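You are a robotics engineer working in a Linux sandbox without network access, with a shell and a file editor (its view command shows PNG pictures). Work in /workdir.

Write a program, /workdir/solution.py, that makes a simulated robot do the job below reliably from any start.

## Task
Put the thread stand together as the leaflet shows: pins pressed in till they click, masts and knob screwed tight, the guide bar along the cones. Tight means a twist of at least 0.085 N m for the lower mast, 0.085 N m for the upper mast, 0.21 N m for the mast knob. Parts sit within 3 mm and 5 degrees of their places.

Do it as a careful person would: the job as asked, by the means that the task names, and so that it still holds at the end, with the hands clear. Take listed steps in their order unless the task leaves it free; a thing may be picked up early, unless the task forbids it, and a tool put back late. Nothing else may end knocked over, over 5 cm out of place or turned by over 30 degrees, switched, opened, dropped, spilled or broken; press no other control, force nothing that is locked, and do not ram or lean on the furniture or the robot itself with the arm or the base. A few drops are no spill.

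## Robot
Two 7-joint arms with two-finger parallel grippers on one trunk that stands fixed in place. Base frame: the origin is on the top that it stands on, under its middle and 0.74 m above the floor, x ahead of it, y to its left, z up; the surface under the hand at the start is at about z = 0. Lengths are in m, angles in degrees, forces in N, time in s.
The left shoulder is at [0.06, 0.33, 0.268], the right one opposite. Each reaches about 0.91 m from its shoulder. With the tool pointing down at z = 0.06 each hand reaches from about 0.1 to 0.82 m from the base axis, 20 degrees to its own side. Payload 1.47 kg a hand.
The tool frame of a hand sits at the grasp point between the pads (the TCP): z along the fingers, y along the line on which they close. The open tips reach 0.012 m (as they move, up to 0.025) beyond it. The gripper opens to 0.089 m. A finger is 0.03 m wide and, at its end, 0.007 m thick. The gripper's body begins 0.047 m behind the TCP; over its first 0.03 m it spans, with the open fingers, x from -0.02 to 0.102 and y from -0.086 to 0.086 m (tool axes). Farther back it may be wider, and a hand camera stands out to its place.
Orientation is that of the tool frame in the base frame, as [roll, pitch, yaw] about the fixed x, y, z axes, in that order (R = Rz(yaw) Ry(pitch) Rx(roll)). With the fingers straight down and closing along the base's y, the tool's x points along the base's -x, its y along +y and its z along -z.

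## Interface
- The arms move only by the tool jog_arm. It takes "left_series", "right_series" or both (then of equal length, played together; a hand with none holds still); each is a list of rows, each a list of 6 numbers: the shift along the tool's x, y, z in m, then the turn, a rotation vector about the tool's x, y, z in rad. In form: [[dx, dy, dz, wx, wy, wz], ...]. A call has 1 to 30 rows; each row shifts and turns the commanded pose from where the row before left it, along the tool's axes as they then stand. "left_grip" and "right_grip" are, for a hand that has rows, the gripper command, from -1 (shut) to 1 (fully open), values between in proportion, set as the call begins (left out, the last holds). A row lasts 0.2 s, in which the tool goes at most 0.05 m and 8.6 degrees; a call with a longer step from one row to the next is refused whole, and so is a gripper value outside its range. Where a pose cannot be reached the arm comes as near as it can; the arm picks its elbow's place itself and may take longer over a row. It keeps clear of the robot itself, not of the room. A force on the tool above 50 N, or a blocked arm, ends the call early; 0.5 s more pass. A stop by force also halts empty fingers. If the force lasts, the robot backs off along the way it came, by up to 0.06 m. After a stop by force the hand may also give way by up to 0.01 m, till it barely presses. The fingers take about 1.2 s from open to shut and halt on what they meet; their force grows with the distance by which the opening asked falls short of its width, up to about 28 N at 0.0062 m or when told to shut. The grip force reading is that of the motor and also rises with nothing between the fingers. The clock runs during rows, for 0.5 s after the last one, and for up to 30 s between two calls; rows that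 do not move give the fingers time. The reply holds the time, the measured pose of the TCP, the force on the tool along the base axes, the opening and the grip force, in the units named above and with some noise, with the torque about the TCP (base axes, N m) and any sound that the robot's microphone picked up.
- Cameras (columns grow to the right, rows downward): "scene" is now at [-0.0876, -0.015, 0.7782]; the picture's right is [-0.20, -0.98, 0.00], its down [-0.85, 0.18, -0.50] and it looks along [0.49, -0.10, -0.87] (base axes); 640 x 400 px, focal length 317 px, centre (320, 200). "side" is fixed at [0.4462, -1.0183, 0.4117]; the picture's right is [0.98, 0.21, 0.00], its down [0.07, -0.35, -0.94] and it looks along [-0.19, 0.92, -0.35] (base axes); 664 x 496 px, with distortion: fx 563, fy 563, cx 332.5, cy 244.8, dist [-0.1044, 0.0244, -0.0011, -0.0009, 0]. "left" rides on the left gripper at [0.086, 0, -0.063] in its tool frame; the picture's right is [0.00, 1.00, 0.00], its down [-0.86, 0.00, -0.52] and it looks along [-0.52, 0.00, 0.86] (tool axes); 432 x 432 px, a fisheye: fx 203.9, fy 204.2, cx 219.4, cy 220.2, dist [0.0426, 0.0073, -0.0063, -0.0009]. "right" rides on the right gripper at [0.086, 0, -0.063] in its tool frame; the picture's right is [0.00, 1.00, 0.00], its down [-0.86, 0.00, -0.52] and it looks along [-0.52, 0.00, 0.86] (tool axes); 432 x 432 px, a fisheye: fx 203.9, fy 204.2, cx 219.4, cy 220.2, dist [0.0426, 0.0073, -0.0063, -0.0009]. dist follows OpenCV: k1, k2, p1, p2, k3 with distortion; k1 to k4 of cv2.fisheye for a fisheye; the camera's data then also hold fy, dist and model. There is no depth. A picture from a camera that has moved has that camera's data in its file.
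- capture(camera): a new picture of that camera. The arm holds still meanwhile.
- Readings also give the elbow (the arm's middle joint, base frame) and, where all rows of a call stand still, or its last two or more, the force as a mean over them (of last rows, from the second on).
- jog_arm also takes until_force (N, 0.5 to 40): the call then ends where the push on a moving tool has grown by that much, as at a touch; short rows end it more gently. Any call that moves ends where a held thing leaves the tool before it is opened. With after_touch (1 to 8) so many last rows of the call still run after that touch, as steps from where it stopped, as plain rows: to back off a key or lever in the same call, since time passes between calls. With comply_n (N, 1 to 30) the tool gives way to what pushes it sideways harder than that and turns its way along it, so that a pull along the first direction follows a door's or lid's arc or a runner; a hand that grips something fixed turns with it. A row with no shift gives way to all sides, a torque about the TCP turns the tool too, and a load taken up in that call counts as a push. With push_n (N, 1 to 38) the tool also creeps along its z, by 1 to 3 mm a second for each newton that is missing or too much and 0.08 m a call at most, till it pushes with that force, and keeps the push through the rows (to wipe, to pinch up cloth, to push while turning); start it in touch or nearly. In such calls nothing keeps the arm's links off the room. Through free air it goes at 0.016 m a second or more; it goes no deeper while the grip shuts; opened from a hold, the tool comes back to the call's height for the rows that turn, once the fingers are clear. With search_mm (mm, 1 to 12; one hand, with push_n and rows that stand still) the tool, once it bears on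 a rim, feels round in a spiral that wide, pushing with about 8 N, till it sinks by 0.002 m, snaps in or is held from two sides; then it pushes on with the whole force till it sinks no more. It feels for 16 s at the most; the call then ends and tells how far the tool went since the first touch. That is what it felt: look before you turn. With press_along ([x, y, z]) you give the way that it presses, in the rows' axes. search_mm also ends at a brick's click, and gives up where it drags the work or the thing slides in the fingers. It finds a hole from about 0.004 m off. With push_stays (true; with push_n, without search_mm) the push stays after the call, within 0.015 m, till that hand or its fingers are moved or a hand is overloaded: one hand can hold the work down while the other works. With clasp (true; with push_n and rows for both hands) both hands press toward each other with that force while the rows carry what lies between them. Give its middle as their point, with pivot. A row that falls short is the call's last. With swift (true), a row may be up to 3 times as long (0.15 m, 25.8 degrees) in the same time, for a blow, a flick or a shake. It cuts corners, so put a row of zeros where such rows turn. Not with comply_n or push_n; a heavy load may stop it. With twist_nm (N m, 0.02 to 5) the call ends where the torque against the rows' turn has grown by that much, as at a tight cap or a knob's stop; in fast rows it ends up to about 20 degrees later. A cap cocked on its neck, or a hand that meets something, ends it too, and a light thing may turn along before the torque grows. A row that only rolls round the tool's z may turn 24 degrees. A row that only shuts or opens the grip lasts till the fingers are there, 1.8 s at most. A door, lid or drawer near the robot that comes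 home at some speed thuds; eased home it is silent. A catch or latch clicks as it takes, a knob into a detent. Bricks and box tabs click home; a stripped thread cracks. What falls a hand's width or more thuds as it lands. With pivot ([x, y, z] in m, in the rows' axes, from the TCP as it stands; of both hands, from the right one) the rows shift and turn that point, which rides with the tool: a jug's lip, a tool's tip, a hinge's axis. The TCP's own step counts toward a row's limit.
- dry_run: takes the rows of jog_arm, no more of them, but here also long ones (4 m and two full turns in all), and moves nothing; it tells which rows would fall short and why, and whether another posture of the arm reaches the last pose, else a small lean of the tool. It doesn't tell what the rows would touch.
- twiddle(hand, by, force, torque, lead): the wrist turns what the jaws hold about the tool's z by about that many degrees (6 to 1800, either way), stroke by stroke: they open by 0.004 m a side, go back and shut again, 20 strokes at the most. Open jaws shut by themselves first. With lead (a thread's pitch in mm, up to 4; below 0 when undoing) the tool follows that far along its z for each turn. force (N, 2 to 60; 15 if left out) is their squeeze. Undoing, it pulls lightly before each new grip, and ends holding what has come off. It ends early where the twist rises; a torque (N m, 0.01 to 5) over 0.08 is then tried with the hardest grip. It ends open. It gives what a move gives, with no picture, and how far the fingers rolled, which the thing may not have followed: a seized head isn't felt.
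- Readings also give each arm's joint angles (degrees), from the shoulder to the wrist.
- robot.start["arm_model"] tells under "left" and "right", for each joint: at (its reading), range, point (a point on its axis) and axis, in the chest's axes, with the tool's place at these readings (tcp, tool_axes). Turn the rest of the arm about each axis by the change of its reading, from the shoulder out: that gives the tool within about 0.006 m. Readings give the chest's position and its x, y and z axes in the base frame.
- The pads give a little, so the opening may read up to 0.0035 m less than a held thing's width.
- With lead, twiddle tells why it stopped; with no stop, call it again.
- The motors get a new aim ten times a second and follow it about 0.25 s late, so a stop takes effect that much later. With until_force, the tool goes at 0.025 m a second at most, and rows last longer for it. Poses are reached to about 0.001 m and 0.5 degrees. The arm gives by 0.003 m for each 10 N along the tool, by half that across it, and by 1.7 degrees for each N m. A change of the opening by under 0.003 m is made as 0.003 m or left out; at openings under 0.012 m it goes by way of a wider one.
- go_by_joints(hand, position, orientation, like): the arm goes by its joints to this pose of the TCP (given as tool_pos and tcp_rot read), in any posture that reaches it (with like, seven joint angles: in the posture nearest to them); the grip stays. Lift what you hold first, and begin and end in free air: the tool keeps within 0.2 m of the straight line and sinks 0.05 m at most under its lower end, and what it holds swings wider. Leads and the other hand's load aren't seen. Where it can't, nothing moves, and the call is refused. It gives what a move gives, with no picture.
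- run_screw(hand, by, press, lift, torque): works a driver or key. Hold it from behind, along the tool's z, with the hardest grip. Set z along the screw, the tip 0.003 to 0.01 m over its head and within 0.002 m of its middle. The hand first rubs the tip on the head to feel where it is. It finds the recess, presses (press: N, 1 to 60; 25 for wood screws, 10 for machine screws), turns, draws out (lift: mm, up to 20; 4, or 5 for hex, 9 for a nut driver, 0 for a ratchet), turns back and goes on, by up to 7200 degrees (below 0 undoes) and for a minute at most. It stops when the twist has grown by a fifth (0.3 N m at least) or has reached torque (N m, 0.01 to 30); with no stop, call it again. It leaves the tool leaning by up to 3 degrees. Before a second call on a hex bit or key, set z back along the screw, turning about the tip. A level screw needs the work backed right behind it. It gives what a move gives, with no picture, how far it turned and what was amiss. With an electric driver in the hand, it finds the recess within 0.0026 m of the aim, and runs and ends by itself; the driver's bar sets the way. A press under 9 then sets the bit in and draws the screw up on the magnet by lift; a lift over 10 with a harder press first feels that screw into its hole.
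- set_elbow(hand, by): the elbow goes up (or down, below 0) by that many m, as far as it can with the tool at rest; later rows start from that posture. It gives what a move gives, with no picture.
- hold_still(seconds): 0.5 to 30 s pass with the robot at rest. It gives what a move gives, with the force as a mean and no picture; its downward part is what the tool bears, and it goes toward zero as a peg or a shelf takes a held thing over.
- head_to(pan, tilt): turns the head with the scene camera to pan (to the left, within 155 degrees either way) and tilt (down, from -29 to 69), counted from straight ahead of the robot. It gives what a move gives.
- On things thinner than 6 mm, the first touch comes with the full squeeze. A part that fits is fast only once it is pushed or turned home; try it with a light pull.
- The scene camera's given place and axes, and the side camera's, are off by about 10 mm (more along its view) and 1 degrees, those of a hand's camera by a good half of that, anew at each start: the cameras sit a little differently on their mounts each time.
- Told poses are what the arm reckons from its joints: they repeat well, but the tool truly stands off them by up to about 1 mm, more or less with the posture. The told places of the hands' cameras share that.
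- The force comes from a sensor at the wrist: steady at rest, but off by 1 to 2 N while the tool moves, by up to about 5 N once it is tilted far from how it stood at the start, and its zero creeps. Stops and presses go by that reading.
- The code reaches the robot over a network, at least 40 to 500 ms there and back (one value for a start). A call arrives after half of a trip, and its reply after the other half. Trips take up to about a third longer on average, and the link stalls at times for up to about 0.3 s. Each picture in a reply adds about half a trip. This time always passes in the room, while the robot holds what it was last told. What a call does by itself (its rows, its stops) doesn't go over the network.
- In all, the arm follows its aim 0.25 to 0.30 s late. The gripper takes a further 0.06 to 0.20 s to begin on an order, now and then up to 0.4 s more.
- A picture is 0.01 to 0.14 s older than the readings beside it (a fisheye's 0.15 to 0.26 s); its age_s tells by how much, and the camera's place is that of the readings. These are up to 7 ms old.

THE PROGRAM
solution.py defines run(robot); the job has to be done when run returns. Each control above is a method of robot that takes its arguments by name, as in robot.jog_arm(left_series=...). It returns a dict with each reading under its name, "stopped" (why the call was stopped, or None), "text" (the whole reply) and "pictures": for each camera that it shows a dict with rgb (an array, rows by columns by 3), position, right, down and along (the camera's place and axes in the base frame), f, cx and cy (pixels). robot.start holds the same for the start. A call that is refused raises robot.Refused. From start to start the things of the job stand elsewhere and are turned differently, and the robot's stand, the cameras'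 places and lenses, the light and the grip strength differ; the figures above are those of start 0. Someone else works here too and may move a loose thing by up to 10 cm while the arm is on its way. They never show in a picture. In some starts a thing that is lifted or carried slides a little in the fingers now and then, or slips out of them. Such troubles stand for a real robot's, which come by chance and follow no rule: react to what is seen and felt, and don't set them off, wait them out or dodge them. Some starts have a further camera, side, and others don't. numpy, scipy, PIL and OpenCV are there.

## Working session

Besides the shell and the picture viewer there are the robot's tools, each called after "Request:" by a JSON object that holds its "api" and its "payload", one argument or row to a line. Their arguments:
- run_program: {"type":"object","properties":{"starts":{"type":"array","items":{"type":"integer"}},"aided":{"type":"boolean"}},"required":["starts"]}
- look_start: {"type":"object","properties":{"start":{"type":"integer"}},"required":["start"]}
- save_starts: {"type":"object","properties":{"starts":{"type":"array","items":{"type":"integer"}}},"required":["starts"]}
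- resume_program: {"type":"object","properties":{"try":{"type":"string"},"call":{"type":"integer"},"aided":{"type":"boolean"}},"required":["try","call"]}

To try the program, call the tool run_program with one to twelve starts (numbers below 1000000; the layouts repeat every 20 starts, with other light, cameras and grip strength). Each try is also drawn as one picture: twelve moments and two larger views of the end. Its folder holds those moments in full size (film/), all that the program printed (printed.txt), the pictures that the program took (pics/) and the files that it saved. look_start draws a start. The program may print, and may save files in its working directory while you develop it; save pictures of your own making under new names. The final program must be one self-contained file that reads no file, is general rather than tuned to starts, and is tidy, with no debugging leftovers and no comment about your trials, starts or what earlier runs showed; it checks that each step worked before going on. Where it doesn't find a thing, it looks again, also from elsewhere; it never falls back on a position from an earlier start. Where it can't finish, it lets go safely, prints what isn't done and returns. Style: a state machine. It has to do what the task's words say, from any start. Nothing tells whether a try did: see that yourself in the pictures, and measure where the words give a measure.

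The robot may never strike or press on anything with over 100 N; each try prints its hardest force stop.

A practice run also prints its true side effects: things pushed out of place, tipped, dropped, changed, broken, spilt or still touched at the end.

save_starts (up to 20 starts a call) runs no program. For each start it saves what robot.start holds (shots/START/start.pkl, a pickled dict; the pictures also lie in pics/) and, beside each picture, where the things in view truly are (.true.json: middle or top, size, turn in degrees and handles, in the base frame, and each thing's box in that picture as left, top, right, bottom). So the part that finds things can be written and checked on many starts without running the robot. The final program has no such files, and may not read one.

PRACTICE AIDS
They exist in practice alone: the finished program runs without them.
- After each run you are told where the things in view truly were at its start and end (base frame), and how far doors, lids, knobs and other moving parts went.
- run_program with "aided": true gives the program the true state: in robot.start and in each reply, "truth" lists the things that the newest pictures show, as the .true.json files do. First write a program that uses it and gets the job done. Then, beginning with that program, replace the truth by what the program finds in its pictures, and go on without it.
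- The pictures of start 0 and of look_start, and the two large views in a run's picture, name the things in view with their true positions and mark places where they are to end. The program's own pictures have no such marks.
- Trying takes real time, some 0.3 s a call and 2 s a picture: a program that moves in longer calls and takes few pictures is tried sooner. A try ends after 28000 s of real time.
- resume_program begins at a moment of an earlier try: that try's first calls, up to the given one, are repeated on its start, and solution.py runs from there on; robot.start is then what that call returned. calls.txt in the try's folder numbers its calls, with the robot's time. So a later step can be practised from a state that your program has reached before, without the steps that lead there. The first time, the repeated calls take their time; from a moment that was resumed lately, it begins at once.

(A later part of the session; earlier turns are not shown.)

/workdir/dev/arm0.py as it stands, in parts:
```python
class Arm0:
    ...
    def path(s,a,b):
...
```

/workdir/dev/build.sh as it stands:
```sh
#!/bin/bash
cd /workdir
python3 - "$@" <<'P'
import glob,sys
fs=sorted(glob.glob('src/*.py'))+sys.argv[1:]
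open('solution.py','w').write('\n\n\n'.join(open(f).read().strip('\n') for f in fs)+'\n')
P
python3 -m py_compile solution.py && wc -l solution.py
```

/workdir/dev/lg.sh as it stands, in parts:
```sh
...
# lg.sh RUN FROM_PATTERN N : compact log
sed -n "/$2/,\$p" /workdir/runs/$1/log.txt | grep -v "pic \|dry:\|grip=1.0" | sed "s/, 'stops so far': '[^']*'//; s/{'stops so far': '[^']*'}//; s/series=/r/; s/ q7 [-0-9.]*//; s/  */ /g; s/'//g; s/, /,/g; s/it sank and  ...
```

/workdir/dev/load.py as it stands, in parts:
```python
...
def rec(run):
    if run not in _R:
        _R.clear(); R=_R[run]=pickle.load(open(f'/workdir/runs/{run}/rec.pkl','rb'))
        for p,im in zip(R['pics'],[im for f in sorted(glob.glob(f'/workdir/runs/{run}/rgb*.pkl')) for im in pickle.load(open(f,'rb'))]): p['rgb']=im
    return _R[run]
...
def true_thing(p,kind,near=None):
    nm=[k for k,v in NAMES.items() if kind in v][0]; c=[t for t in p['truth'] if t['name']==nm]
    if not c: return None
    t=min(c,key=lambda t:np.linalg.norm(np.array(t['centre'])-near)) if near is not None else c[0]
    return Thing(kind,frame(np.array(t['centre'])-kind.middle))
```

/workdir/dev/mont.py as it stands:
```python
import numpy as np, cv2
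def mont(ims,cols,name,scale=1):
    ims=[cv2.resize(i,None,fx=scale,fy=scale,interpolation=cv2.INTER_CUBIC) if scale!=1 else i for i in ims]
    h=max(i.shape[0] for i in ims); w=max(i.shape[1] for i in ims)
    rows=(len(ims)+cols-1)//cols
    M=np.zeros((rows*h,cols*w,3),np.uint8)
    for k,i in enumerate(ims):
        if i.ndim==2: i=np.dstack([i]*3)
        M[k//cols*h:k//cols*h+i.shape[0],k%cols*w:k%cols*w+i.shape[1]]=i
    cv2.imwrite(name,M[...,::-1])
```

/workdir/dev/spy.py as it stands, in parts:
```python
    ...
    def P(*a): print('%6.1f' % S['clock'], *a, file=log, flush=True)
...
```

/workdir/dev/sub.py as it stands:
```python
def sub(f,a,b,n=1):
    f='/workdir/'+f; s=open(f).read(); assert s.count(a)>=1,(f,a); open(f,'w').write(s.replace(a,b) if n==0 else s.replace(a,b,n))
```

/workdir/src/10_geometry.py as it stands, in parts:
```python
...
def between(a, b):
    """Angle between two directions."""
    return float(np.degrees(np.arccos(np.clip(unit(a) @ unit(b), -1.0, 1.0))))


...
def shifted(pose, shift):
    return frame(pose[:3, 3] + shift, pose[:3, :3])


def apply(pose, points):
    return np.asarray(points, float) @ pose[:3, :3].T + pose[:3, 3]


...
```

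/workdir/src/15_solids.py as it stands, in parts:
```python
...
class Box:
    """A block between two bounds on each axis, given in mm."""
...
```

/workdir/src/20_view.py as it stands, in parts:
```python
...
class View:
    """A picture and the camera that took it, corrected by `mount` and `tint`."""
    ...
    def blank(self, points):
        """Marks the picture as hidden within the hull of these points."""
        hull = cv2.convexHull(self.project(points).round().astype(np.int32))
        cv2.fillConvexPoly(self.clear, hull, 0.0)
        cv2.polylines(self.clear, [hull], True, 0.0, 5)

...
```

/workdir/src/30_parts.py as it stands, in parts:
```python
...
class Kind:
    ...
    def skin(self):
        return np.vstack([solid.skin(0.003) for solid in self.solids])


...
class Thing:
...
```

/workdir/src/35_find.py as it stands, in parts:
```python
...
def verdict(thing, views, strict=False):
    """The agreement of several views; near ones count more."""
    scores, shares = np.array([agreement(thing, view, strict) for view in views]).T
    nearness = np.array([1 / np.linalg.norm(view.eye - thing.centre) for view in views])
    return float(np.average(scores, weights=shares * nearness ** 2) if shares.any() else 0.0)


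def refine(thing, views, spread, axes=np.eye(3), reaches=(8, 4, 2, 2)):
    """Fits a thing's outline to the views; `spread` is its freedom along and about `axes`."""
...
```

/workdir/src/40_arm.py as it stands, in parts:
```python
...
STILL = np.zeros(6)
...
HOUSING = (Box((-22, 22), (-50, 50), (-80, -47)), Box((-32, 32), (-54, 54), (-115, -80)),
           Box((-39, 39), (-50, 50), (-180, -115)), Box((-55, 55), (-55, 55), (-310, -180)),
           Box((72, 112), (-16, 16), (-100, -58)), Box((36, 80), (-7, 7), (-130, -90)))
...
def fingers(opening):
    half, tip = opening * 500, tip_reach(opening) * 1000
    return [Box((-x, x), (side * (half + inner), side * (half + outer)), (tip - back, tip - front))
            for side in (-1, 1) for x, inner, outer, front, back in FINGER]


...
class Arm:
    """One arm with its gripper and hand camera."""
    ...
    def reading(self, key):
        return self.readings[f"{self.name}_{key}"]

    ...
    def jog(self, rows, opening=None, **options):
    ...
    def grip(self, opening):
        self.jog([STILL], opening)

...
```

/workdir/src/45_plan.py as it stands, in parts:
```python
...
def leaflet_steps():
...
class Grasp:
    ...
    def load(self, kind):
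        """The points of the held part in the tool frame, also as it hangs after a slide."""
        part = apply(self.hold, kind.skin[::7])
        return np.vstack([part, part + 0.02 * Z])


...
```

```bash
cd /workdir && cat > dev/held_collect.py <<'E'
exec(open('/workdir/dev/load.py').read())
import os
out=[]
steps={s.name:s for s in leaflet_steps()}
for run in sorted(os.listdir('runs')):
    if run[:3] not in ('023','024','025','026','027','028','029','030') or not os.path.exists(f'runs/{run}/rec.pkl'): continue
    try: R=rec(run)
    except Exception as e: print(run,e); continue
    for i,p in enumerate(R['pics']):
        if p['state'] in ('carry','set_down') and p.get('truth') and 'rgb' in p:
            out.append((run,i,p,R['cal'][p['cam']]))
print(len(out))
for k in range(0,len(out),50): pickle.dump(out[k:k+50],open(f'/tmp/held{k//50:02d}.pkl','wb'))
E
python dev/held_collect.py
```

```text
448
```

```bash
cd /workdir && cat > dev/held_eval.py <<'E'
exec(open('/workdir/dev/load.py').read())
from multiprocessing import Pool
steps={s.name:s for s in leaflet_steps()}
def one(f):
    res=[]
    for run,i,p,cal in pickle.load(open(f,'rb')):
        kind=steps[p['step']].kind; tool=p['tool']; exp=Thing(kind,tool@p['hold'])
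        v=View(p,*cal[1:])
        for box in fingers(p['opening']) + [HOUSING[0], Box((-22, 22), (-70, 70), (-80, -50))]: v.blank(apply(tool, box.skin(0.02)))
        t=true_thing(p,kind,exp.centre)
        if t is None: continue
        lean=between(p['hold'][:3,2],-Z)
        slides = [way * length for way in (tool[:3, 2], -Z)[:1 + (lean > 5)] for length in np.arange(-0.004, 0.04, 0.002)]
        guesses = [Thing(kind, shifted(exp.pose, s)) for s in slides]
        best = max(guesses, key=lambda th: verdict(th, [v]) - 3 * np.linalg.norm(th.centre - exp.centre))
        o=[]
        for g in (best,exp):
            s=refine(g, [v], [0.0015, 0.0003, 0.003, 0.2, 1.5, 0.2], tool[:3, :3], (3, 2, 2))
            o.append((s.score,verdict(s,[v],True),(s.centre-exp.centre)@tool[:3,:3]*1000,(s.centre-t.centre)*1000))
        res.append((run,i,kind.name,lean,(t.centre-exp.centre)@tool[:3,:3]*1000,o))
    return res
if __name__=='__main__':
    with Pool(4) as P: res=sum(P.map(one,sorted(glob.glob('/tmp/held*.pkl'))),[])
    pickle.dump(res,open('/tmp/heldres.pk','wb'))
E
nproc; time python dev/held_eval.py; cat > /tmp/hr.py <<'E'
import pickle,numpy as np
np.set_printoptions(precision=0,suppress=True,linewidth=200)
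res=pickle.load(open('/tmp/heldres.pk','rb')); n=np.linalg.norm
for run,i,k,lean,ts,o in res:
    if n(ts)>4.5 or n(o[0][3])>4.5: print(run[:3],run[9:],i,k[:7],'lean%.0f'%lean,'true',ts,'| best %.2f %.2f'%o[0][:2],o[0][2],'| zero %.2f %.2f'%o[1][:2],o[1][2])
E
python /tmp/hr.py
```

```text
2
023 0 20 pin lean0 true [ 1. -2. -1.] | best 0.19 0.13 [-0. -0. 38.] | zero 0.00 0.00 [-0. -0. -1.]
023 0 22 pin lean0 true [ 1.  1. -0.] | best 0.10 0.06 [ 0. -0. 35.] | zero 0.00 0.00 [-0.  0. -2.]
023 0 24 pin lean0 true [ 0.  2. -1.] | best 0.14 0.10 [ 0.  0. 39.] | zero 0.00 0.00 [-0. -0. -1.]
023 0 42 lower m lean0 true [2. 1. 0.] | best 0.18 0.16 [-0.  0.  5.] | zero 0.25 0.00 [ 0.  0. -1.]
023 11 22 pin lean0 true [ 1. -0.  0.] | best 0.16 0.08 [ 0. -0. 36.] | zero 0.00 0.00 [-0. -0. -1.]
023 11 24 pin lean0 true [ 1.  0. -0.] | best 0.09 0.00 [-0. -0.  6.] | zero 0.00 0.00 [-0. -0. -1.]
023 11 46 lower m lean0 true [-0. -0.  6.] | best 0.74 0.63 [-1. -0.  6.] | zero 0.61 0.56 [ 0. -0.  2.]
023 15 20 pin lean0 true [ 1.  1. 13.] | best 0.37 0.00 [-0.  0. 13.] | zero 0.00 0.00 [-0.  0. -1.]
023 15 24 pin lean0 true [ 1.  1. -0.] | best 0.06 0.00 [-0. -0. 27.] | zero 0.00 0.00 [-0.  0. -0.]
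023 2 20 pin lean0 true [ 1. -0.  0.] | best 0.21 0.15 [-0. -0. 38.] | zero 0.00 0.00 [-0. -0. -1.]
023 2 22 pin lean0 true [ 1. -0.  1.] | best 0.16 0.08 [ 0.  0. 36.] | zero 0.00 0.00 [-0.  0. -1.]
023 2 24 pin lean0 true [ 1. -0. -1.] | best 0.14 0.12 [ 0. -0. 39.] | zero 0.00 0.00 [-0. -0. -1.]
023 2 26 holder lean0 true [ 0. -0.  8.] | best 1.00 0.96 [ 1. -0.  7.] | zero 0.69 0.60 [ 2. -0.  3.]
023 3 22 pin lean0 true [ 1.  0. -0.] | best 0.06 0.04 [ 0.  0. 38.] | zero 0.00 0.00 [-0. -0. -1.]
023 3 24 pin lean0 true [ 2.  0. 10.] | best 0.56 0.00 [-0. -0.  9.] | zero 0.00 0.00 [0. 0. 0.]
023 4 20 pin lean0 true [1. 1. 1.] | best 0.16 0.14 [ 0.  0. 39.] | zero 0.00 0.00 [-1.  0. -3.]
023 4 22 pin lean0 true [2. 1. 0.] | best 0.18 0.00 [-0. -0.  8.] | zero 0.00 0.00 [-0.  0. -0.]
023 4 24 pin lean0 true [ 2.  0. -1.] | best 0.13 0.00 [-0. -0.  8.] | zero 0.00 0.00 [-0.  0. -1.]
023 4 55 red con lean62 true [-5. -0.  4.] | best 0.88 0.79 [-3.  0.  3.] | zero 0.87 0.77 [-2.  0.  2.]
023 7 20 pin lean0 true [1. 0. 0.] | best 0.22 0.15 [-0.  0. 37.] | zero 0.00 0.00 [-0. -0. -1.]
023 7 22 pin lean0 true [ 0.  0. -0.] | best 0.15 0.08 [ 1. -0. 37.] | zero 0.00 0.00 [-0. -0. -1.]
023 7 24 pin lean0 true [1. 0. 1.] | best 0.15 0.08 [ 0. -0. 39.] | zero 0.00 0.00 [-0.  0. -1.]
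023 8 18 pin lean0 true [ 0. -0.  0.] | best 0.17 0.14 [ 0.  0. 38.] | zero 0.00 0.00 [-0. -0. -2.]
023 8 22 pin lean0 true [ 1. -1.  0.] | best 0.17 0.10 [-0.  0. 37.] | zero 0.00 0.00 [-0. -0. -2.]
023 8 24 pin lean0 true [-0. -0. -1.] | best 0.15 0.12 [ 0.  0. 37.] | zero 0.00 0.00 [-0. -0. -2.]
024 17 20 pin lean0 true [ 1. -0.  0.] | best 0.16 0.14 [ 0. -0. 39.] | zero 0.00 0.00 [-0.  0. -1.]
024 17 22 pin lean0 true [ 1. -1. -0.] | best 0.10 0.00 [-0.  0. 28.] | zero 0.00 0.00 [-0. -0. -2.]
024 17 24 pin lean0 true [ 1. -1. -0.] | best 0.04 0.00 [ 0. -0. 10.] | zero 0.00 0.00 [-1.  0. -2.]
024 3 20 pin lean0 true [ 0. -0. -0.] | best 0.16 0.15 [ 1.  0. 35.] | zero 0.00 0.00 [-1.  0. -2.]
024 3 24 pin lean0 true [ 1.  0. -0.] | best 0.16 0.13 [ 0. -0. 39.] | zero 0.00 0.00 [-0. -0. -2.]
024 7 20 pin lean0 true [ 0. -0. -0.] | best 0.18 0.15 [ 1.  0. 39.] | zero 0.00 0.00 [-0.  0. -1.]
024 7 22 pin lean0 true [ 1.  1. -1.] | best 0.12 0.08 [ 1.  0. 32.] | zero 0.00 0.00 [-0. -0. -2.]
024 8 18 pin lean0 true [-0.  0.  1.] | best 0.16 0.14 [-0.  0. 38.] | zero 0.00 0.00 [-0. -0. -2.]
024 8 20 pin lean0 true [-0.  0. -0.] | best 0.03 0.00 [ 0. -0.  7.] | zero 0.00 0.00 [-0. -0. -2.]
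025 0 20 pin lean0 true [ 1. -1. -0.] | best 0.18 0.13 [ 0. -0. 38.] | zero 0.00 0.00 [-0.  0. -1.]
025 0 22 pin lean0 true [ 0. -0.  0.] | best 0.12 0.09 [ 1. -0. 35.] | zero 0.00 0.00 [-0.  0. -1.]
025 0 24 pin lean0 true [2. 0. 0.] | best 0.07 0.04 [-0. -0. 37.] | zero 0.00 0.00 [-0. -0. -2.]
025 0 66 guide b lean20 true [19. -1. 29.] | best 0.11 0.00 [-1.  0. -4.] | zero 0.09 0.01 [-1. -0.  0.]
025 1 20 pin lean0 true [ 1. -0. -0.] | best 0.19 0.17 [ 1.  0. 40.] | zero 0.00 0.00 [-0.  0. -1.]
025 1 24 pin lean0 true [ 1. -1. -1.] | best 0.04 0.00 [-0.  0.  8.] | zero 0.00 0.00 [-0. -0. -2.]
025 1 28 pin lean0 true [ 1. -1. -1.] | best 0.05 0.00 [-0.  0.  8.] | zero 0.00 0.00 [-0. -0. -2.]
025 15 20 pin lean0 true [1. 1. 0.] | best 0.13 0.11 [ 0. -0. 36.] | zero 0.00 0.00 [0. 0. 1.]
025 15 37 holder lean19 true [ 6. -1. -1.] | best 0.54 0.26 [1. 0. 0.] | zero 0.54 0.25 [1. 0. 0.]
025 15 38 holder lean17 true [ 5. -1. -1.] | best 0.59 0.30 [ 1. -0. -0.] | zero 0.59 0.30 [ 1. -0. -0.]
025 19 20 pin lean0 true [ 2. -1. -0.] | best 0.21 0.16 [-0. -0. 38.] | zero 0.00 0.00 [-0. -0. -1.]
025 19 22 pin lean0 true [ 2. -1.  0.] | best 0.14 0.11 [ 1.  0. 35.] | zero 0.00 0.00 [-0.  0. -1.]
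025 19 24 pin lean0 true [2. 0. 0.] | best 0.00 0.00 [-0.  0.  5.] | zero 0.00 0.00 [-0.  0. -1.]
025 5 20 pin lean0 true [ 1. -0.  0.] | best 0.14 0.11 [ 0. -0. 39.] | zero 0.00 0.00 [-1. -0. -2.]
025 5 22 pin lean0 true [ 0.  0. -0.] | best 0.18 0.17 [ 0.  0. 39.] | zero 0.00 0.00 [-1.  0. -2.]
025 5 24 pin lean0 true [1. 0. 1.] | best 0.13 0.12 [ 0.  0. 38.] | zero 0.00 0.00 [-0. -0. -1.]
025 8 18 pin lean0 true [ 1. -0. -0.] | best 0.23 0.14 [ 0. -0. 38.] | zero 0.00 0.00 [-0. -0. -1.]
025 8 22 pin lean0 true [ 0. -0. -0.] | best 0.25 0.16 [ 0.  0. 39.] | zero 0.00 0.00 [-0. -0. -1.]
025 8 24 pin lean0 true [ 1.  0. -0.] | best 0.16 0.06 [ 0. -0. 38.] | zero 0.00 0.00 [-0. -0. -1.]
025 8 44 pin lean0 true [1. 0. 0.] | best 0.11 0.06 [-1. -0. 36.] | zero 0.00 0.00 [-0.  0. -1.]
026 0 20 pin lean0 true [ 1. -1. -1.] | best 0.17 0.15 [ 0. -0. 35.] | zero 0.00 0.00 [-0. -0. -1.]
026 0 22 pin lean0 true [ 1. -1. -1.] | best 0.03 0.00 [-0.  0. 10.] | zero 0.00 0.00 [-0. -0. -1.]
026 12 20 pin lean0 true [ 2. -0. -1.] | best 0.00 0.00 [-0.  0.  8.] | zero 0.00 0.00 [-0.  0. -2.]
026 12 22 pin lean0 true [ 1. -0. -0.] | best 0.15 0.08 [-0. -0. 38.] | zero 0.00 0.00 [-1. -0. -1.]
026 12 24 pin lean0 true [ 1. -0. -0.] | best 0.16 0.14 [-0. -0. 37.] | zero 0.00 0.00 [-0.  0. -2.]
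026 17 20 pin lean0 true [ 1.  1. -0.] | best 0.14 0.08 [ 0.  0. 36.] | zero 0.00 0.00 [-0.  0. -1.]
026 17 72 pin lean0 true [ 3. -0.  1.] | best 0.15 0.12 [ 0. -0. 38.] | zero 0.00 0.00 [-0.  0. -1.]
026 6 20 pin lean0 true [ 2.  0. -1.] | best 0.08 0.07 [-0. -0. 37.] | zero 0.00 0.00 [-0. -0. -2.]
026 6 24 pin lean0 true [ 2. -0. -0.] | best 0.00 0.00 [-1.  0.  6.] | zero 0.00 0.00 [-1.  0. -2.]
026 6 32 holder lean20 true [ 2.  2. -0.] | best 0.64 0.42 [ 0.  0. 12.] | zero 0.52 0.48 [-0.  0. -1.]
026 8 18 pin lean0 true [ 1. -0. -0.] | best 0.14 0.13 [-0. -0. 37.] | zero 0.00 0.00 [-0. -0. -1.]
026 8 40 pin lean0 true [ 1.  1. -0.] | best 0.03 0.00 [-0. -0.  8.] | zero 0.00 0.00 [-0.  0. -1.]
026 9 20 pin lean0 true [-0.  0.  0.] | best 0.08 0.00 [ 0. -0. 10.] | zero 0.00 0.00 [-0.  0. -1.]
026 9 22 pin lean0 true [-1. -0. -1.] | best 0.12 0.00 [ 0. -0. 14.] | zero 0.00 0.00 [-0.  0. -1.]
026 9 24 pin lean0 true [-1. -1. -1.] | best 0.11 0.00 [0. 0. 8.] | zero 0.00 0.00 [-0. -0. -2.]
026 9 50 blue co lean0 true [ 1. -0.  9.] | best 0.77 0.66 [ 1. -0.  9.] | zero 0.68 0.30 [3. 0. 1.]
027 12 22 pin lean0 true [ 1. -1.  8.] | best 0.62 0.00 [-0. -0.  7.] | zero 0.00 0.00 [-0.  0. -0.]
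027 12 24 pin lean0 true [ 1. -0. -1.] | best 0.15 0.07 [-0. -0. 38.] | zero 0.00 0.00 [-0. -0. -1.]
027 12 28 pin lean0 true [ 2. -0. -1.] | best 0.00 0.00 [-0. -0.  6.] | zero 0.00 0.00 [-0. -0. -2.]
027 12 29 pin lean0 true [ 2. -1. -0.] | best 0.11 0.10 [-1. -0. 35.] | zero 0.00 0.00 [-1. -0. -2.]
027 12 45 pin lean0 true [ 2. -0.  1.] | best 0.17 0.15 [ 1.  0. 39.] | zero 0.00 0.00 [-0. -0. -1.]
027 12 46 pin lean0 true [ 1. -0.  1.] | best 0.14 0.00 [-1. -0. 31.] | zero 0.00 0.00 [-0. -0. -1.]
027 12 51 pin lean0 true [ 1. -1. -1.] | best 0.14 0.09 [ 0. -0. 39.] | zero 0.00 0.00 [-0. -0. -1.]
027 12 98 red con lean0 true [ 2.  0. 13.] | best 1.09 0.99 [ 1. -0. 12.] | zero 0.88 0.39 [ 3. -0.  4.]
027 12 104 yellow  lean62 true [-3. -1.  6.] | best 0.86 0.65 [-5. -1.  6.] | zero 0.90 0.75 [-3. -1.  4.]
027 13 21 pin lean0 true [-0.  0. -0.] | best 0.14 0.12 [-0. -0. 37.] | zero 0.00 0.00 [ 0. -0.  0.]
027 13 23 pin lean0 true [ 1. -0. -1.] | best 0.18 0.11 [ 0. -0. 38.] | zero 0.00 0.00 [-0. -0. -1.]
027 13 25 pin lean0 true [ 1. -0.  0.] | best 0.09 0.00 [-0.  0. 28.] | zero 0.00 0.00 [-1.  0. -2.]
027 14 20 pin lean0 true [ 1. -2. -0.] | best 0.21 0.12 [ 0. -0. 36.] | zero 0.00 0.00 [-1. -0. -2.]
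027 14 22 pin lean0 true [ 1.  0. -0.] | best 0.18 0.11 [ 0.  0. 34.] | zero 0.00 0.00 [-0. -0.  0.]
027 14 24 pin lean0 true [ 2.  0. -0.] | best 0.11 0.00 [-0.  0. 27.] | zero 0.00 0.00 [-0.  0. -1.]
027 18 20 pin lean0 true [ 1. -0.  0.] | best 0.16 0.00 [-0. -0. 28.] | zero 0.00 0.00 [-0. -0. -1.]
027 18 22 pin lean0 true [0. 0. 0.] | best 0.14 0.12 [ 0.  0. 38.] | zero 0.00 0.00 [-0.  0. -2.]
027 18 24 pin lean0 true [0. 1. 0.] | best 0.15 0.07 [-1.  0. 37.] | zero 0.00 0.00 [-0.  0. -1.]
027 20 20 pin lean0 true [ 0.  1. -0.] | best 0.20 0.12 [ 0.  0. 36.] | zero 0.00 0.00 [-0. -0. -1.]
027 29 20 pin lean0 true [ 0. -0. -0.] | best 0.08 0.00 [ 0. -0.  8.] | zero 0.00 0.00 [-0. -0. -1.]
027 29 22 pin lean0 true [ 1. -0.  0.] | best 0.05 0.00 [ 0. -0.  8.] | zero 0.00 0.00 [-0.  0. -1.]
027 29 24 pin lean0 true [-1.  0.  0.] | best 0.06 0.00 [ 0. -0. 12.] | zero 0.00 0.00 [-0.  0. -2.]
027 30 22 pin lean0 true [ 1. -0. -0.] | best 0.14 0.13 [-0. -0. 38.] | zero 0.00 0.00 [-0.  0. -1.]
027 30 24 pin lean0 true [ 1.  0. -1.] | best 0.10 0.07 [ 0.  0. 34.] | zero 0.00 0.00 [-0. -0. -1.]
027 30 63 guide b lean20 true [-2. -0. -6.] | best 0.11 0.03 [3. 0. 8.] | zero 0.10 0.10 [ 0.  1. -1.]
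027 30 67 guide b lean20 true [-2.  0. -6.] | best 0.32 0.28 [ 5. -1. 11.] | zero 0.13 0.11 [ 1.  0. -1.]
027 6 20 pin lean0 true [ 2.  0. -0.] | best 0.00 0.00 [-0. -0.  6.] | zero 0.00 0.00 [-0.  0. -2.]
027 6 24 pin lean0 true [ 1. -1.  0.] | best 0.02 0.00 [ 0. -0.  7.] | zero 0.00 0.00 [-0.  0. -1.]
027 6 32 holder lean20 true [ 2.  1. -0.] | best 0.63 0.38 [ 0.  0. 13.] | zero 0.50 0.45 [-0. -0. -0.]
027 6 36 holder lean19 true [  1.   1. -13.] | best 0.63 0.38 [0. 0. 0.] | zero 0.63 0.38 [0. 0. 0.]
027 6 37 holder lean20 true [  1.  -0. -13.] | best 0.34 0.24 [-3. -0. -7.] | zero 0.13 0.06 [-1. -0.  0.]
027 6 42 holder lean20 true [ 1.  1. -1.] | best 0.64 0.40 [-0.  0. 12.] | zero 0.52 0.45 [-0. -0. -1.]
027 6 46 holder lean20 true [  1.   0. -13.] | best 0.70 0.40 [0. 0. 1.] | zero 0.70 0.40 [0. 0. 1.]
027 6 47 holder lean20 true [  1.  -1. -13.] | best 0.10 0.05 [-2. -0. -1.] | zero 0.10 0.06 [-0. -0.  0.]
real	0m31.739s
user	0m59.087s
sys	0m0.420s
```

```bash
cd /workdir && ls runs/027_start12; grep -h "twi " runs/027_start*/log.txt | grep -v "fingers roll': '750.0" | sed "s/  */ /g; s/by=750 force=25 //; s/lead=1.0 //; s/F \[[^]]*\] //; s/q7 [-0-9.]* //; s/'//g" | cut -c1-200 | head -30; grep -n "twiddle" runs/027_start12/calls.txt | tail -3
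```

```text
calls.txt
film
film.png
log.txt
pics
printed.txt
rec.pkl
rgb00.pkl
rgb01.pkl
rgb02.pkl
rgb03.pkl
solution.py
1161.7 twi r torque=0.2 -> [329.5, -161.6, 102.8] w 0.0248 {stopped: the twist at the wrist rose to the torque asked for, fingers roll: 691.0, strokes: 7} 
1532.0 twi r torque=0.2 -> [330.1, -161.9, 187.0] w 0.0248 {stopped: the twist at the wrist rose to the torque asked for, fingers roll: 688.0, strokes: 8} 
1893.7 twi r torque=0.27 -> [329.8, -161.6, 245.3] w 0.0449 {stopped: the twist at the wrist rose to the torque asked for, fingers roll: 672.0, strokes: 7} 
 493.2 twi r torque=0.2 -> [311.2, -99.1, 101.9] w 0.0248 {stopped: the twist at the wrist rose to the torque asked for, fingers roll: 660.0, strokes: 6} 
 761.7 twi r torque=0.2 -> [310.9, -100.2, 188.8] w 0.0248 {stopped: the twist at the wrist rose to the torque asked for, fingers roll: 679.0, strokes: 6} 
1014.4 twi r torque=0.27 -> [310.4, -99.8, 246.9] w 0.044 {stopped: the twist at the wrist rose to the torque asked for, fingers roll: 659.0, strokes: 6} 
 573.2 twi l torque=0.2 -> [350.0, -65.1, 100.8] w 0.0248 {stopped: the twist at the wrist rose to the torque asked for, fingers roll: 689.0, strokes: 7} 
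 842.7 twi r torque=0.2 -> [350.8, -66.0, 188.3] w 0.0245 {stopped: the twist at the wrist rose to the torque asked for, fingers roll: 682.0, strokes: 7} 
1194.7 twi r torque=0.27 -> [350.2, -65.1, 247.8] w 0.0451 {stopped: the twist at the wrist rose to the torque asked for, fingers roll: 666.0, strokes: 6} 
 487.4 twi l torque=0.2 -> [319.6, 30.2, 101.2] w 0.0245 {stopped: the twist at the wrist rose to the torque asked for, fingers roll: 680.0, strokes: 8} 
 915.5 twi r torque=0.2 -> [320.0, 30.1, 186.3] w 0.0248 {stopped: the twist at the wrist rose to the torque asked for, fingers roll: 681.0, strokes: 6} 
1187.9 twi r torque=0.27 -> [319.9, 30.4, 244.9] w 0.0446 {stopped: the twist at the wrist rose to the torque asked for, fingers roll: 677.0, strokes: 8} 
 592.9 twi r torque=0.2 -> [298.0, -83.4, 100.7] w 0.0248 {stopped: the twist at the wrist rose to the torque asked for, fingers roll: 641.0, strokes: 6} 
 884.0 twi r torque=0.2 -> [297.9, -85.5, 186.8] w 0.0248 {stopped: the twist at the wrist rose to the torque asked for, fingers roll: 675.0, strokes: 6} 
1261.8 twi r torque=0.27 -> [298.1, -84.8, 245.9] w 0.0444 {stopped: the twist at the wrist rose to the torque asked for, fingers roll: 660.0, strokes: 7} 
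 548.0 twi r torque=0.2 -> [293.7, 39.0, 100.9] w 0.0249 {stopped: the twist at the wrist rose to the torque asked for, fingers roll: 682.0, strokes: 7} 
 802.6 twi r torque=0.2 -> [295.1, 39.4, 186.4] w 0.0249 {stopped: the twist at the wrist rose to the torque asked for, fingers roll: 706.0, strokes: 6} 
1211.9 twi l torque=0.27 -> [295.6, 38.2, 246.4] w 0.0449 {stopped: the twist at the wrist rose to the torque asked for, fingers roll: 654.0, strokes: 8} 
 567.6 twi r torque=0.2 -> [317.2, -9.3, 101.0] w 0.0248 {stopped: the twist at the wrist rose to the torque asked for, fingers roll: 675.0, strokes: 6} 
 811.8 twi r torque=0.2 -> [317.3, -8.9, 188.3] w 0.0248 {stopped: the twist at the wrist rose to the torque asked for, fingers roll: 692.0, strokes: 7} 
1370.7 twi r torque=0.27 -> [316.6, -8.8, 246.6] w 0.044 {stopped: the twist at the wrist rose to the torque asked for, fingers roll: 664.0, strokes: 6} 
 744.0 twi r torque=0.2 -> [305.7, -155.6, 99.9] w 0.0248 {stopped: the twist at the wrist rose to the torque asked for, fingers roll: 682.0, strokes: 8} 
1003.6 twi r torque=0.2 -> [305.2, -155.6, 186.2] w 0.0245 {stopped: the twist at the wrist rose to the torque asked for, fingers roll: 659.0, strokes: 7} 
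1341.9 twi r torque=0.27 -> [305.3, -155.5, 245.5] w 0.0441 {stopped: the twist at the wrist rose to the torque asked for, fingers roll: 669.0, strokes: 6} 
695:695 1699.2 s twiddle
739:739 1821.7 s twiddle
743:743 1893.7 s twiddle
```

```bash
cd /workdir; grep -n "twiddle" runs/027_start13/calls.txt; tail -3 runs/027_start13/calls.txt; cat runs/027_start13/printed.txt | tail -5
```

```text
214:214 443.6 s twiddle
216:216 493.2 s twiddle
296:296 709.6 s twiddle
298:298 761.7 s twiddle
347:347 895.8 s twiddle
351:351 950.8 s twiddle
355:355 1014.4 s twiddle
457 1168.2 s capture
458 1169.2 s dry_run
459 1175.8 s jog_arm
Not done: pincushion (parts keep leaving their places)
sim 1176 real 3049 cpu 110 rss 392 
```

```bash
cd /workdir && cat > dev/exp_twist.py <<'E'
def run(robot):
    import pickle
    robot.start['arm_model'] = pickle.load(open('/workdir/shots/0/start.pkl', 'rb'))['arm_model']
    arm = Arm(robot, 'right', dict(robot.start))
    def truth():
        T = robot.capture(camera='scene')['truth']
        return [(t['name'][:5], t.get('turn'), round(t['centre'][2], 4)) for t in T if t['name'] in ('guide bar', 'mast knob', 'upper mast', 'lower mast') or 'base' in t['name']], T
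    a, T = truth(); print([t for t in T if t['name'] == 'mast knob']); print(a)
    arm.jog([STILL] * 3); print('open', arm.reading('moment'))
    arm.grip(0); arm.jog([STILL] * 3); m0 = arm.reading('moment')[2]; print('shut', m0, arm.opening, arm.reading('finger_force'))
    out = []
    for k in range(1, 25):
        arm.jog([np.r_[0, 0, 0, 0, 0, np.radians(1)], STILL, STILL, STILL])
        out.append('%d:%.2f' % (k, arm.reading('moment')[2]))
        if k % 4 == 0: print(' '.join(out), truth()[0], arm.heard.replace('None', '')); out = []
E
dev/build.sh dev/exp_twist.py; python -c "
import pickle
R=pickle.load(open('runs/027_start13/rec.pkl','rb')); print([t for t in R['pics'][-1]['truth'] if t['name'] in ('guide bar','mast knob')])"
```

```text
1976 solution.py
[{'name': 'guide bar', 'centre': [0.312, -0.1, 0.209], 'size': [0.21, 0.02, 0.008], 'yaw': 91.0, 'tilt': 0, 'foot_top_z': [0.205, 0.213]}, {'name': 'mast knob', 'centre': [0.311, -0.1, 0.224], 'size': [0.03, 0.03, 0.021], 'yaw': -128.0, 'tilt': 0, 'foot_top_z': [0.213, 0.234]}]
```

```bash
cd /workdir && sed -i "s/t.get('turn'), round(t\['centre'\]\[2\], 4))/t.get('yaw'))/; s/a, T = truth(); print(\[t for t in T if t\['name'\] == 'mast knob'\]); print(a)/print(truth()[0])/" dev/exp_twist.py && dev/build.sh dev/exp_twist.py
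```

```text
1976 solution.py
```

Request:
{"api": "resume_program", "payload": {
  "try": "027_start13",
  "call": 355,
  "aided": true
}}

```text
start 13: the program ran to its end; ended at 1053 s after 34 calls; force stops 0; side effects: stand knob is still touched; picture: runs/028_start13/film.png
truly, at the start (base frame, m): thread stand base middle [0.266, -0.101, 0.017], turned -89.0 degrees; cone holder middle [0.168, 0.33, 0.018], turned -56.0 degrees; quilting thread cone middle [0.511, -0.421, 0.022], turned -100.0 degrees; cone holder middle [0.226, 0.169, 0.026], turned -89.0 degrees; quilting thread cone middle [0.491, -0.525, 0.022], turned -125.0 degrees; cone holder middle [0.215, 0.093, 0.026], turned -89.0 degrees; quilting thread cone middle [0.4, -0.275, 0.058], turned 88.0 degrees; stand pincushion middle [0.304, 0.097, 0.027], turned 84.0 degrees; guide bar middle [0.218, -0.392, 0.022], turned -89.0 degrees; cone pin middle [0.355, 0.236, 0.053], turned -89.0 degrees; cone pin middle [0.356, 0.171, 0.053], turned -89.0 degrees; cone pin middle [0.357, 0.106, 0.053], turned -89.0 degrees; lower mast middle [0.286, -0.305, 0.067], turned -89.0 degrees; upper mast middle [0.289, -0.475, 0.06], turned -89.0 degrees; mast knob middle [0.224, -0.555, 0.011], turned 165.0 degrees; thread stand leaflet middle [0.575, -0.1, 0.133], turned -95.0 degrees
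truly, at the end (base frame, m): thread stand base middle [0.266, -0.101, 0.017], turned -89.0 degrees; cone holder middle [0.233, -0.186, 0.041], turned -53.0 degrees; quilting thread cone middle [0.227, -0.016, 0.076], turned 119.0 degrees; cone holder middle [0.231, -0.101, 0.041], turned -115.0 degrees; quilting thread cone middle [0.231, -0.101, 0.076], turned 86.0 degrees; cone holder middle [0.229, -0.016, 0.041], turned -102.0 degrees; quilting thread cone middle [0.233, -0.187, 0.076], turned 123.0 degrees; stand pincushion middle [0.307, -0.182, 0.039], turned 69.0 degrees; guide bar middle [0.312, -0.1, 0.209], turned 90.0 degrees; cone pin middle [0.232, -0.186, 0.051], turned -148.0 degrees; cone pin middle [0.231, -0.101, 0.051], turned -134.0 degrees; cone pin middle [0.229, -0.016, 0.051], turned -117.0 degrees; lower mast middle [0.311, -0.1, 0.079], turned -58.0 degrees; upper mast middle [0.311, -0.1, 0.172], turned -19.0 degrees; mast knob middle [0.311, -0.1, 0.224], turned -137.0 degrees; thread stand leaflet middle [0.575, -0.1, 0.133], turned -95.0 degrees
[('threa', -89.0), ('guide', 91.0), ('lower', -58.0), ('upper', -18.0), ('mast ', -128.0)]
open [-0.11, -0.01, -0.01]
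shut 0.0 0.0296 27.3
1:0.11 2:0.28 3:0.37 4:0.39 [('threa', -89.0), ('guide', 90.0), ('lower', -58.0), ('upper', -19.0), ('mast ', -130.0)] 
5:0.38 6:0.37 7:0.38 8:0.36 [('threa', -89.0), ('guide', 90.0), ('lower', -58.0), ('upper', -19.0), ('mast ', -132.0)] 
9:0.35 10:0.26 11:0.25 12:0.30 [('threa', -89.0), ('guide', 90.0), ('lower', -58.0), ('upper', -19.0), ('mast ', -133.0)] 
13:0.29 14:0.30 15:0.38 16:0.29 [('threa', -89.0), ('guide', 90.0), ('lower', -58.0), ('upper', -19.0), ('mast ', -134.0)] 
17:0.34 18:0.25 19:0.36 20:0.34 [('threa', -89.0), ('guide', 90.0), ('lower', -58.0), ('upper', -19.0), ('mast ', -135.0)] 
21:0.34 22:0.34 23:0.36 24:0.35 [('threa', -89.0), ('guide', 90.0), ('lower', -58.0), ('upper', -19.0), ('mast ', -137.0)]
```

```bash
cd /workdir
cat > /tmp/y.py <<'E'
import pickle,glob
for f in sorted(glob.glob('runs/027_start*/rec.pkl')+glob.glob('runs/026_start*/rec.pkl')+glob.glob('runs/023_start*/rec.pkl')):
    try: R=pickle.load(open(f,'rb'))
    except Exception: continue
    seq=[]
    for p in R['pics']:
        if p['truth'] and (p['step'] in ('knob',None) or seq) and p['clock']>300:
            d={t['name']:t for t in p['truth']}
            if 'guide bar' in d and d['guide bar']['centre'][2]>.2 and 'mast knob' in d and 'upper mast' in d and 'lower mast' in d:
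                e=tuple(int(d[k]['yaw']) for k in ('lower mast','upper mast','guide bar'))+(int(round(d['mast knob']['foot_top_z'][0]*1000)),)
                if e[3]<225 and e[3]>200 and (not seq or seq[-1]!=e): seq.append(e)
    if seq: print(f[5:16],seq[-4:])
E
python /tmp/y.py
```

```text
023_start11 [(-70, -12, -82, 219), (-69, -11, -81, 213)]
023_start15 [(-39, -26, -138, 213)]
023_start2/ [(-50, -32, 96, 213)]
023_start3/ [(-71, -27, 83, 213)]
023_start4/ [(-52, -9, 94, 219), (-51, -8, 95, 213)]
023_start7/ [(-59, -19, 90, 213)]
026_start0/ [(-58, -16, 111, 213), (-50, 107, -128, 214), (-50, 138, -97, 214), (-57, -15, 109, 213)]
026_start17 [(-66, -29, -91, 213)]
026_start8/ [(-20, 4, -56, 213)]
026_start9/ [(-73, -28, 119, 213), (-69, -147, 0, 214), (-69, 129, -84, 214), (-74, -30, 116, 213)]
027_start12 [(-55, -7, 127, 217), (-55, -7, 88, 217), (-55, -7, 88, 215), (-53, -4, 92, 213)]
027_start13 [(-58, -18, 92, 217), (-58, -18, 92, 215), (-58, -18, 91, 213)]
027_start14 [(-63, -11, 111, 217), (-63, -11, 103, 217), (-63, -11, 103, 215), (-62, -9, 104, 213)]
027_start18 [(-68, -20, -84, 217), (-68, -20, -84, 215), (-67, -17, -81, 213)]
027_start20 [(-72, -17, 58, 217), (-72, -17, 83, 217), (-72, -17, 83, 215), (-71, -15, 85, 213)]
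027_start29 [(-64, -18, -75, 217), (-64, -18, -83, 217), (-64, -18, -83, 215), (-63, -16, -81, 213)]
027_start30 [(-58, -25, -49, 217), (-58, -25, -88, 217), (-58, -25, -88, 215), (-58, -25, -87, 213)]
027_start6/ [(-47, -18, 128, 217), (-47, -18, 89, 217), (-47, -18, 89, 215), (-46, -17, 89, 213)]
```

```bash
cd /workdir && cat > dev/exp_twist.py <<'E'
def run(robot):
    import pickle
    robot.start['arm_model'] = pickle.load(open('/workdir/shots/0/start.pkl', 'rb'))['arm_model']
    arm = Arm(robot, 'right', dict(robot.start))
    def truth():
        T = robot.capture(camera='scene')['truth']
        return [(t['name'][:2], t.get('yaw')) for t in T if t['name'] in ('guide bar', 'mast knob', 'upper mast', 'lower mast') and abs(t['centre'][1] + .1) < .01]
    for _ in range(2):
        r = robot.twiddle(hand='right', by=750, force=15, torque=0.06, lead=1); arm.readings.update(r)
        print(r['stopped'], r['fingers rolled'], r['strokes'], 'q7', arm.reading('joint angles')[6], truth(), r['clock'])
        if r['stopped']: break
    arm.grip(0); arm.jog([STILL] * 3); m0 = arm.reading('moment')[2]; print('shut', m0, arm.opening, arm.reading('finger_force'))
    out = []
    for k, d in enumerate([1] * 15 + [-1] * 18 + [1] * 18, 1):
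        arm.jog([np.r_[0, 0, 0, 0, 0, np.radians(d)], STILL, STILL])
        out.append('%+d:%.2f' % (d, arm.reading('moment')[2]))
        if k % 3 == 0: print(' '.join(out), truth(), arm.heard.replace('None', '')); out = []
E
dev/build.sh dev/exp_twist.py
```

```text
1978 solution.py
```

Request:
{"api": "resume_program", "payload": {
  "try": "027_start13",
  "call": 215,
  "aided": true
}}

```text
start 13: the program ran to its end; ended at 561 s after 72 calls; force stops 0; side effects: stand lower is still touched; picture: runs/029_start13/film.png
truly, at the start (base frame, m): thread stand base middle [0.266, -0.101, 0.017], turned -89.0 degrees; cone holder middle [0.168, 0.33, 0.018], turned -56.0 degrees; quilting thread cone middle [0.511, -0.421, 0.022], turned -100.0 degrees; cone holder middle [0.226, 0.169, 0.026], turned -89.0 degrees; quilting thread cone middle [0.491, -0.525, 0.022], turned -125.0 degrees; cone holder middle [0.215, 0.093, 0.026], turned -89.0 degrees; quilting thread cone middle [0.4, -0.275, 0.058], turned 88.0 degrees; stand pincushion middle [0.304, 0.097, 0.027], turned 84.0 degrees; guide bar middle [0.218, -0.392, 0.022], turned -89.0 degrees; cone pin middle [0.355, 0.236, 0.053], turned -89.0 degrees; cone pin middle [0.356, 0.171, 0.053], turned -89.0 degrees; cone pin middle [0.357, 0.106, 0.053], turned -89.0 degrees; lower mast middle [0.286, -0.305, 0.067], turned -89.0 degrees; upper mast middle [0.289, -0.475, 0.06], turned -89.0 degrees; mast knob middle [0.224, -0.555, 0.011], turned 165.0 degrees; thread stand leaflet middle [0.575, -0.1, 0.133], turned -95.0 degrees
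truly, at the end (base frame, m): thread stand base middle [0.266, -0.101, 0.017], turned -89.0 degrees; cone holder middle [0.233, -0.186, 0.041], turned -53.0 degrees; quilting thread cone middle [0.511, -0.421, 0.022], turned -100.0 degrees; cone holder middle [0.231, -0.102, 0.041], turned -115.0 degrees; quilting thread cone middle [0.491, -0.525, 0.022], turned -125.0 degrees; cone holder middle [0.229, -0.016, 0.041], turned -101.0 degrees; quilting thread cone middle [0.4, -0.275, 0.058], turned 88.0 degrees; stand pincushion middle [0.307, -0.182, 0.039], turned 69.0 degrees; guide bar middle [0.218, -0.392, 0.022], turned -89.0 degrees; cone pin middle [0.232, -0.186, 0.051], turned -148.0 degrees; cone pin middle [0.231, -0.101, 0.051], turned -134.0 degrees; cone pin middle [0.229, -0.016, 0.051], turned -117.0 degrees; lower mast middle [0.311, -0.1, 0.079], turned -54.0 degrees; upper mast middle [0.289, -0.475, 0.06], turned -89.0 degrees; mast knob middle [0.224, -0.555, 0.011], turned 165.0 degrees; thread stand leaflet middle [0.575, -0.1, 0.133], turned -95.0 degrees
the twist at the wrist rose to the torque asked for 649.0 6 q7 104.8 [('lo', -40.0)] 494.0
shut -0.03 0.0157 28.0
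+1:0.08 +1:0.06 +1:0.09 [('lo', -43.0)] 
+1:0.07 +1:0.08 +1:0.07 [('lo', -46.0)] 
+1:0.10 +1:0.06 +1:0.11 [('lo', -49.0)] 
+1:0.09 +1:0.09 +1:0.10 [('lo', -51.0)] 
+1:0.11 +1:0.12 +1:0.13 [('lo', -54.0)] 
-1:-0.16 -1:-0.15 -1:-0.15 [('lo', -52.0)] 
-1:-0.15 -1:-0.14 -1:-0.14 [('lo', -49.0)] 
-1:-0.10 -1:-0.11 -1:-0.07 [('lo', -46.0)] 
-1:-0.10 -1:-0.08 -1:-0.09 [('lo', -44.0)] 
-1:-0.08 -1:-0.08 -1:-0.07 [('lo', -41.0)] 
-1:-0.07 -1:-0.08 -1:-0.05 [('lo', -38.0)] 
+1:0.04 +1:0.06 +1:0.04 [('lo', -41.0)] 
+1:0.07 +1:0.05 +1:0.08 [('lo', -44.0)] 
+1:0.06 +1:0.08 +1:0.06 [('lo', -46.0)] 
+1:0.11 +1:0.08 +1:0.11 [('lo', -49.0)] 
+1:0.11 +1:0.12 +1:0.11 [('lo', -52.0)] 
+1:0.14 +1:0.12 +1:0.14 [('lo', -54.0)]
```

```bash
cd /workdir
python - <<'E'
exec(open('dev/sub.py').read())
sub('dev/exp_twist.py','force=15, torque=0.06','force=25, torque=0.2')
sub('dev/exp_twist.py','''    out = []
    for k, d in enumerate([1] * 15 + [-1] * 18 + [1] * 18, 1):''','''    out = []
    r = robot.jog_arm(right_series=[[0,0,0,0,0,np.radians(1)]] * 20, twist_nm=0.27); print(r['stopped'], r['right_moment'], r['right_joint angles'][6], truth())
    for k, d in enumerate([1] * 15, 1):''')
E
dev/build.sh dev/exp_twist.py
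```

```text
1979 solution.py
```

Request:
{"api": "resume_program", "payload": {
  "try": "027_start13",
  "call": 215,
  "aided": true
}}

```text
start 13: the program ran to its end; ended at 522 s after 26 calls; force stops 0; side effects: stand lower is still touched; picture: runs/030_start13/film.png
truly, at the start (base frame, m): thread stand base middle [0.266, -0.101, 0.017], turned -89.0 degrees; cone holder middle [0.168, 0.33, 0.018], turned -56.0 degrees; quilting thread cone middle [0.511, -0.421, 0.022], turned -100.0 degrees; cone holder middle [0.226, 0.169, 0.026], turned -89.0 degrees; quilting thread cone middle [0.491, -0.525, 0.022], turned -125.0 degrees; cone holder middle [0.215, 0.093, 0.026], turned -89.0 degrees; quilting thread cone middle [0.4, -0.275, 0.058], turned 88.0 degrees; stand pincushion middle [0.304, 0.097, 0.027], turned 84.0 degrees; guide bar middle [0.218, -0.392, 0.022], turned -89.0 degrees; cone pin middle [0.355, 0.236, 0.053], turned -89.0 degrees; cone pin middle [0.356, 0.171, 0.053], turned -89.0 degrees; cone pin middle [0.357, 0.106, 0.053], turned -89.0 degrees; lower mast middle [0.286, -0.305, 0.067], turned -89.0 degrees; upper mast middle [0.289, -0.475, 0.06], turned -89.0 degrees; mast knob middle [0.224, -0.555, 0.011], turned 165.0 degrees; thread stand leaflet middle [0.575, -0.1, 0.133], turned -95.0 degrees
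truly, at the end (base frame, m): thread stand base middle [0.266, -0.101, 0.017], turned -89.0 degrees; cone holder middle [0.233, -0.186, 0.041], turned -53.0 degrees; quilting thread cone middle [0.511, -0.421, 0.022], turned -100.0 degrees; cone holder middle [0.231, -0.102, 0.041], turned -115.0 degrees; quilting thread cone middle [0.491, -0.525, 0.022], turned -125.0 degrees; cone holder middle [0.229, -0.016, 0.041], turned -101.0 degrees; quilting thread cone middle [0.4, -0.275, 0.058], turned 88.0 degrees; stand pincushion middle [0.307, -0.182, 0.039], turned 69.0 degrees; guide bar middle [0.218, -0.392, 0.022], turned -89.0 degrees; cone pin middle [0.232, -0.186, 0.051], turned -148.0 degrees; cone pin middle [0.231, -0.101, 0.051], turned -134.0 degrees; cone pin middle [0.229, -0.016, 0.051], turned -117.0 degrees; lower mast middle [0.311, -0.1, 0.079], turned -58.0 degrees; upper mast middle [0.289, -0.475, 0.06], turned -89.0 degrees; mast knob middle [0.224, -0.555, 0.011], turned 165.0 degrees; thread stand leaflet middle [0.575, -0.1, 0.133], turned -95.0 degrees
the twist at the wrist rose to the torque asked for 660.0 6 q7 144.3 [('lo', -56.0)] 493.2
shut -0.01 0.016 28.2
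None [0.05, 0.07, 0.22] 161.1 [('lo', -58.0)]
+1:0.21 +1:0.23 +1:0.19 [('lo', -58.0)] 
+1:0.16 +1:0.17 +1:0.14 [('lo', -58.0)] 
+1:0.15 +1:0.15 +1:0.15 [('lo', -58.0)] 
+1:0.12 +1:0.13 +1:0.13 [('lo', -58.0)] 
+1:0.11 +1:0.11 +1:0.13 [('lo', -58.0)]
```

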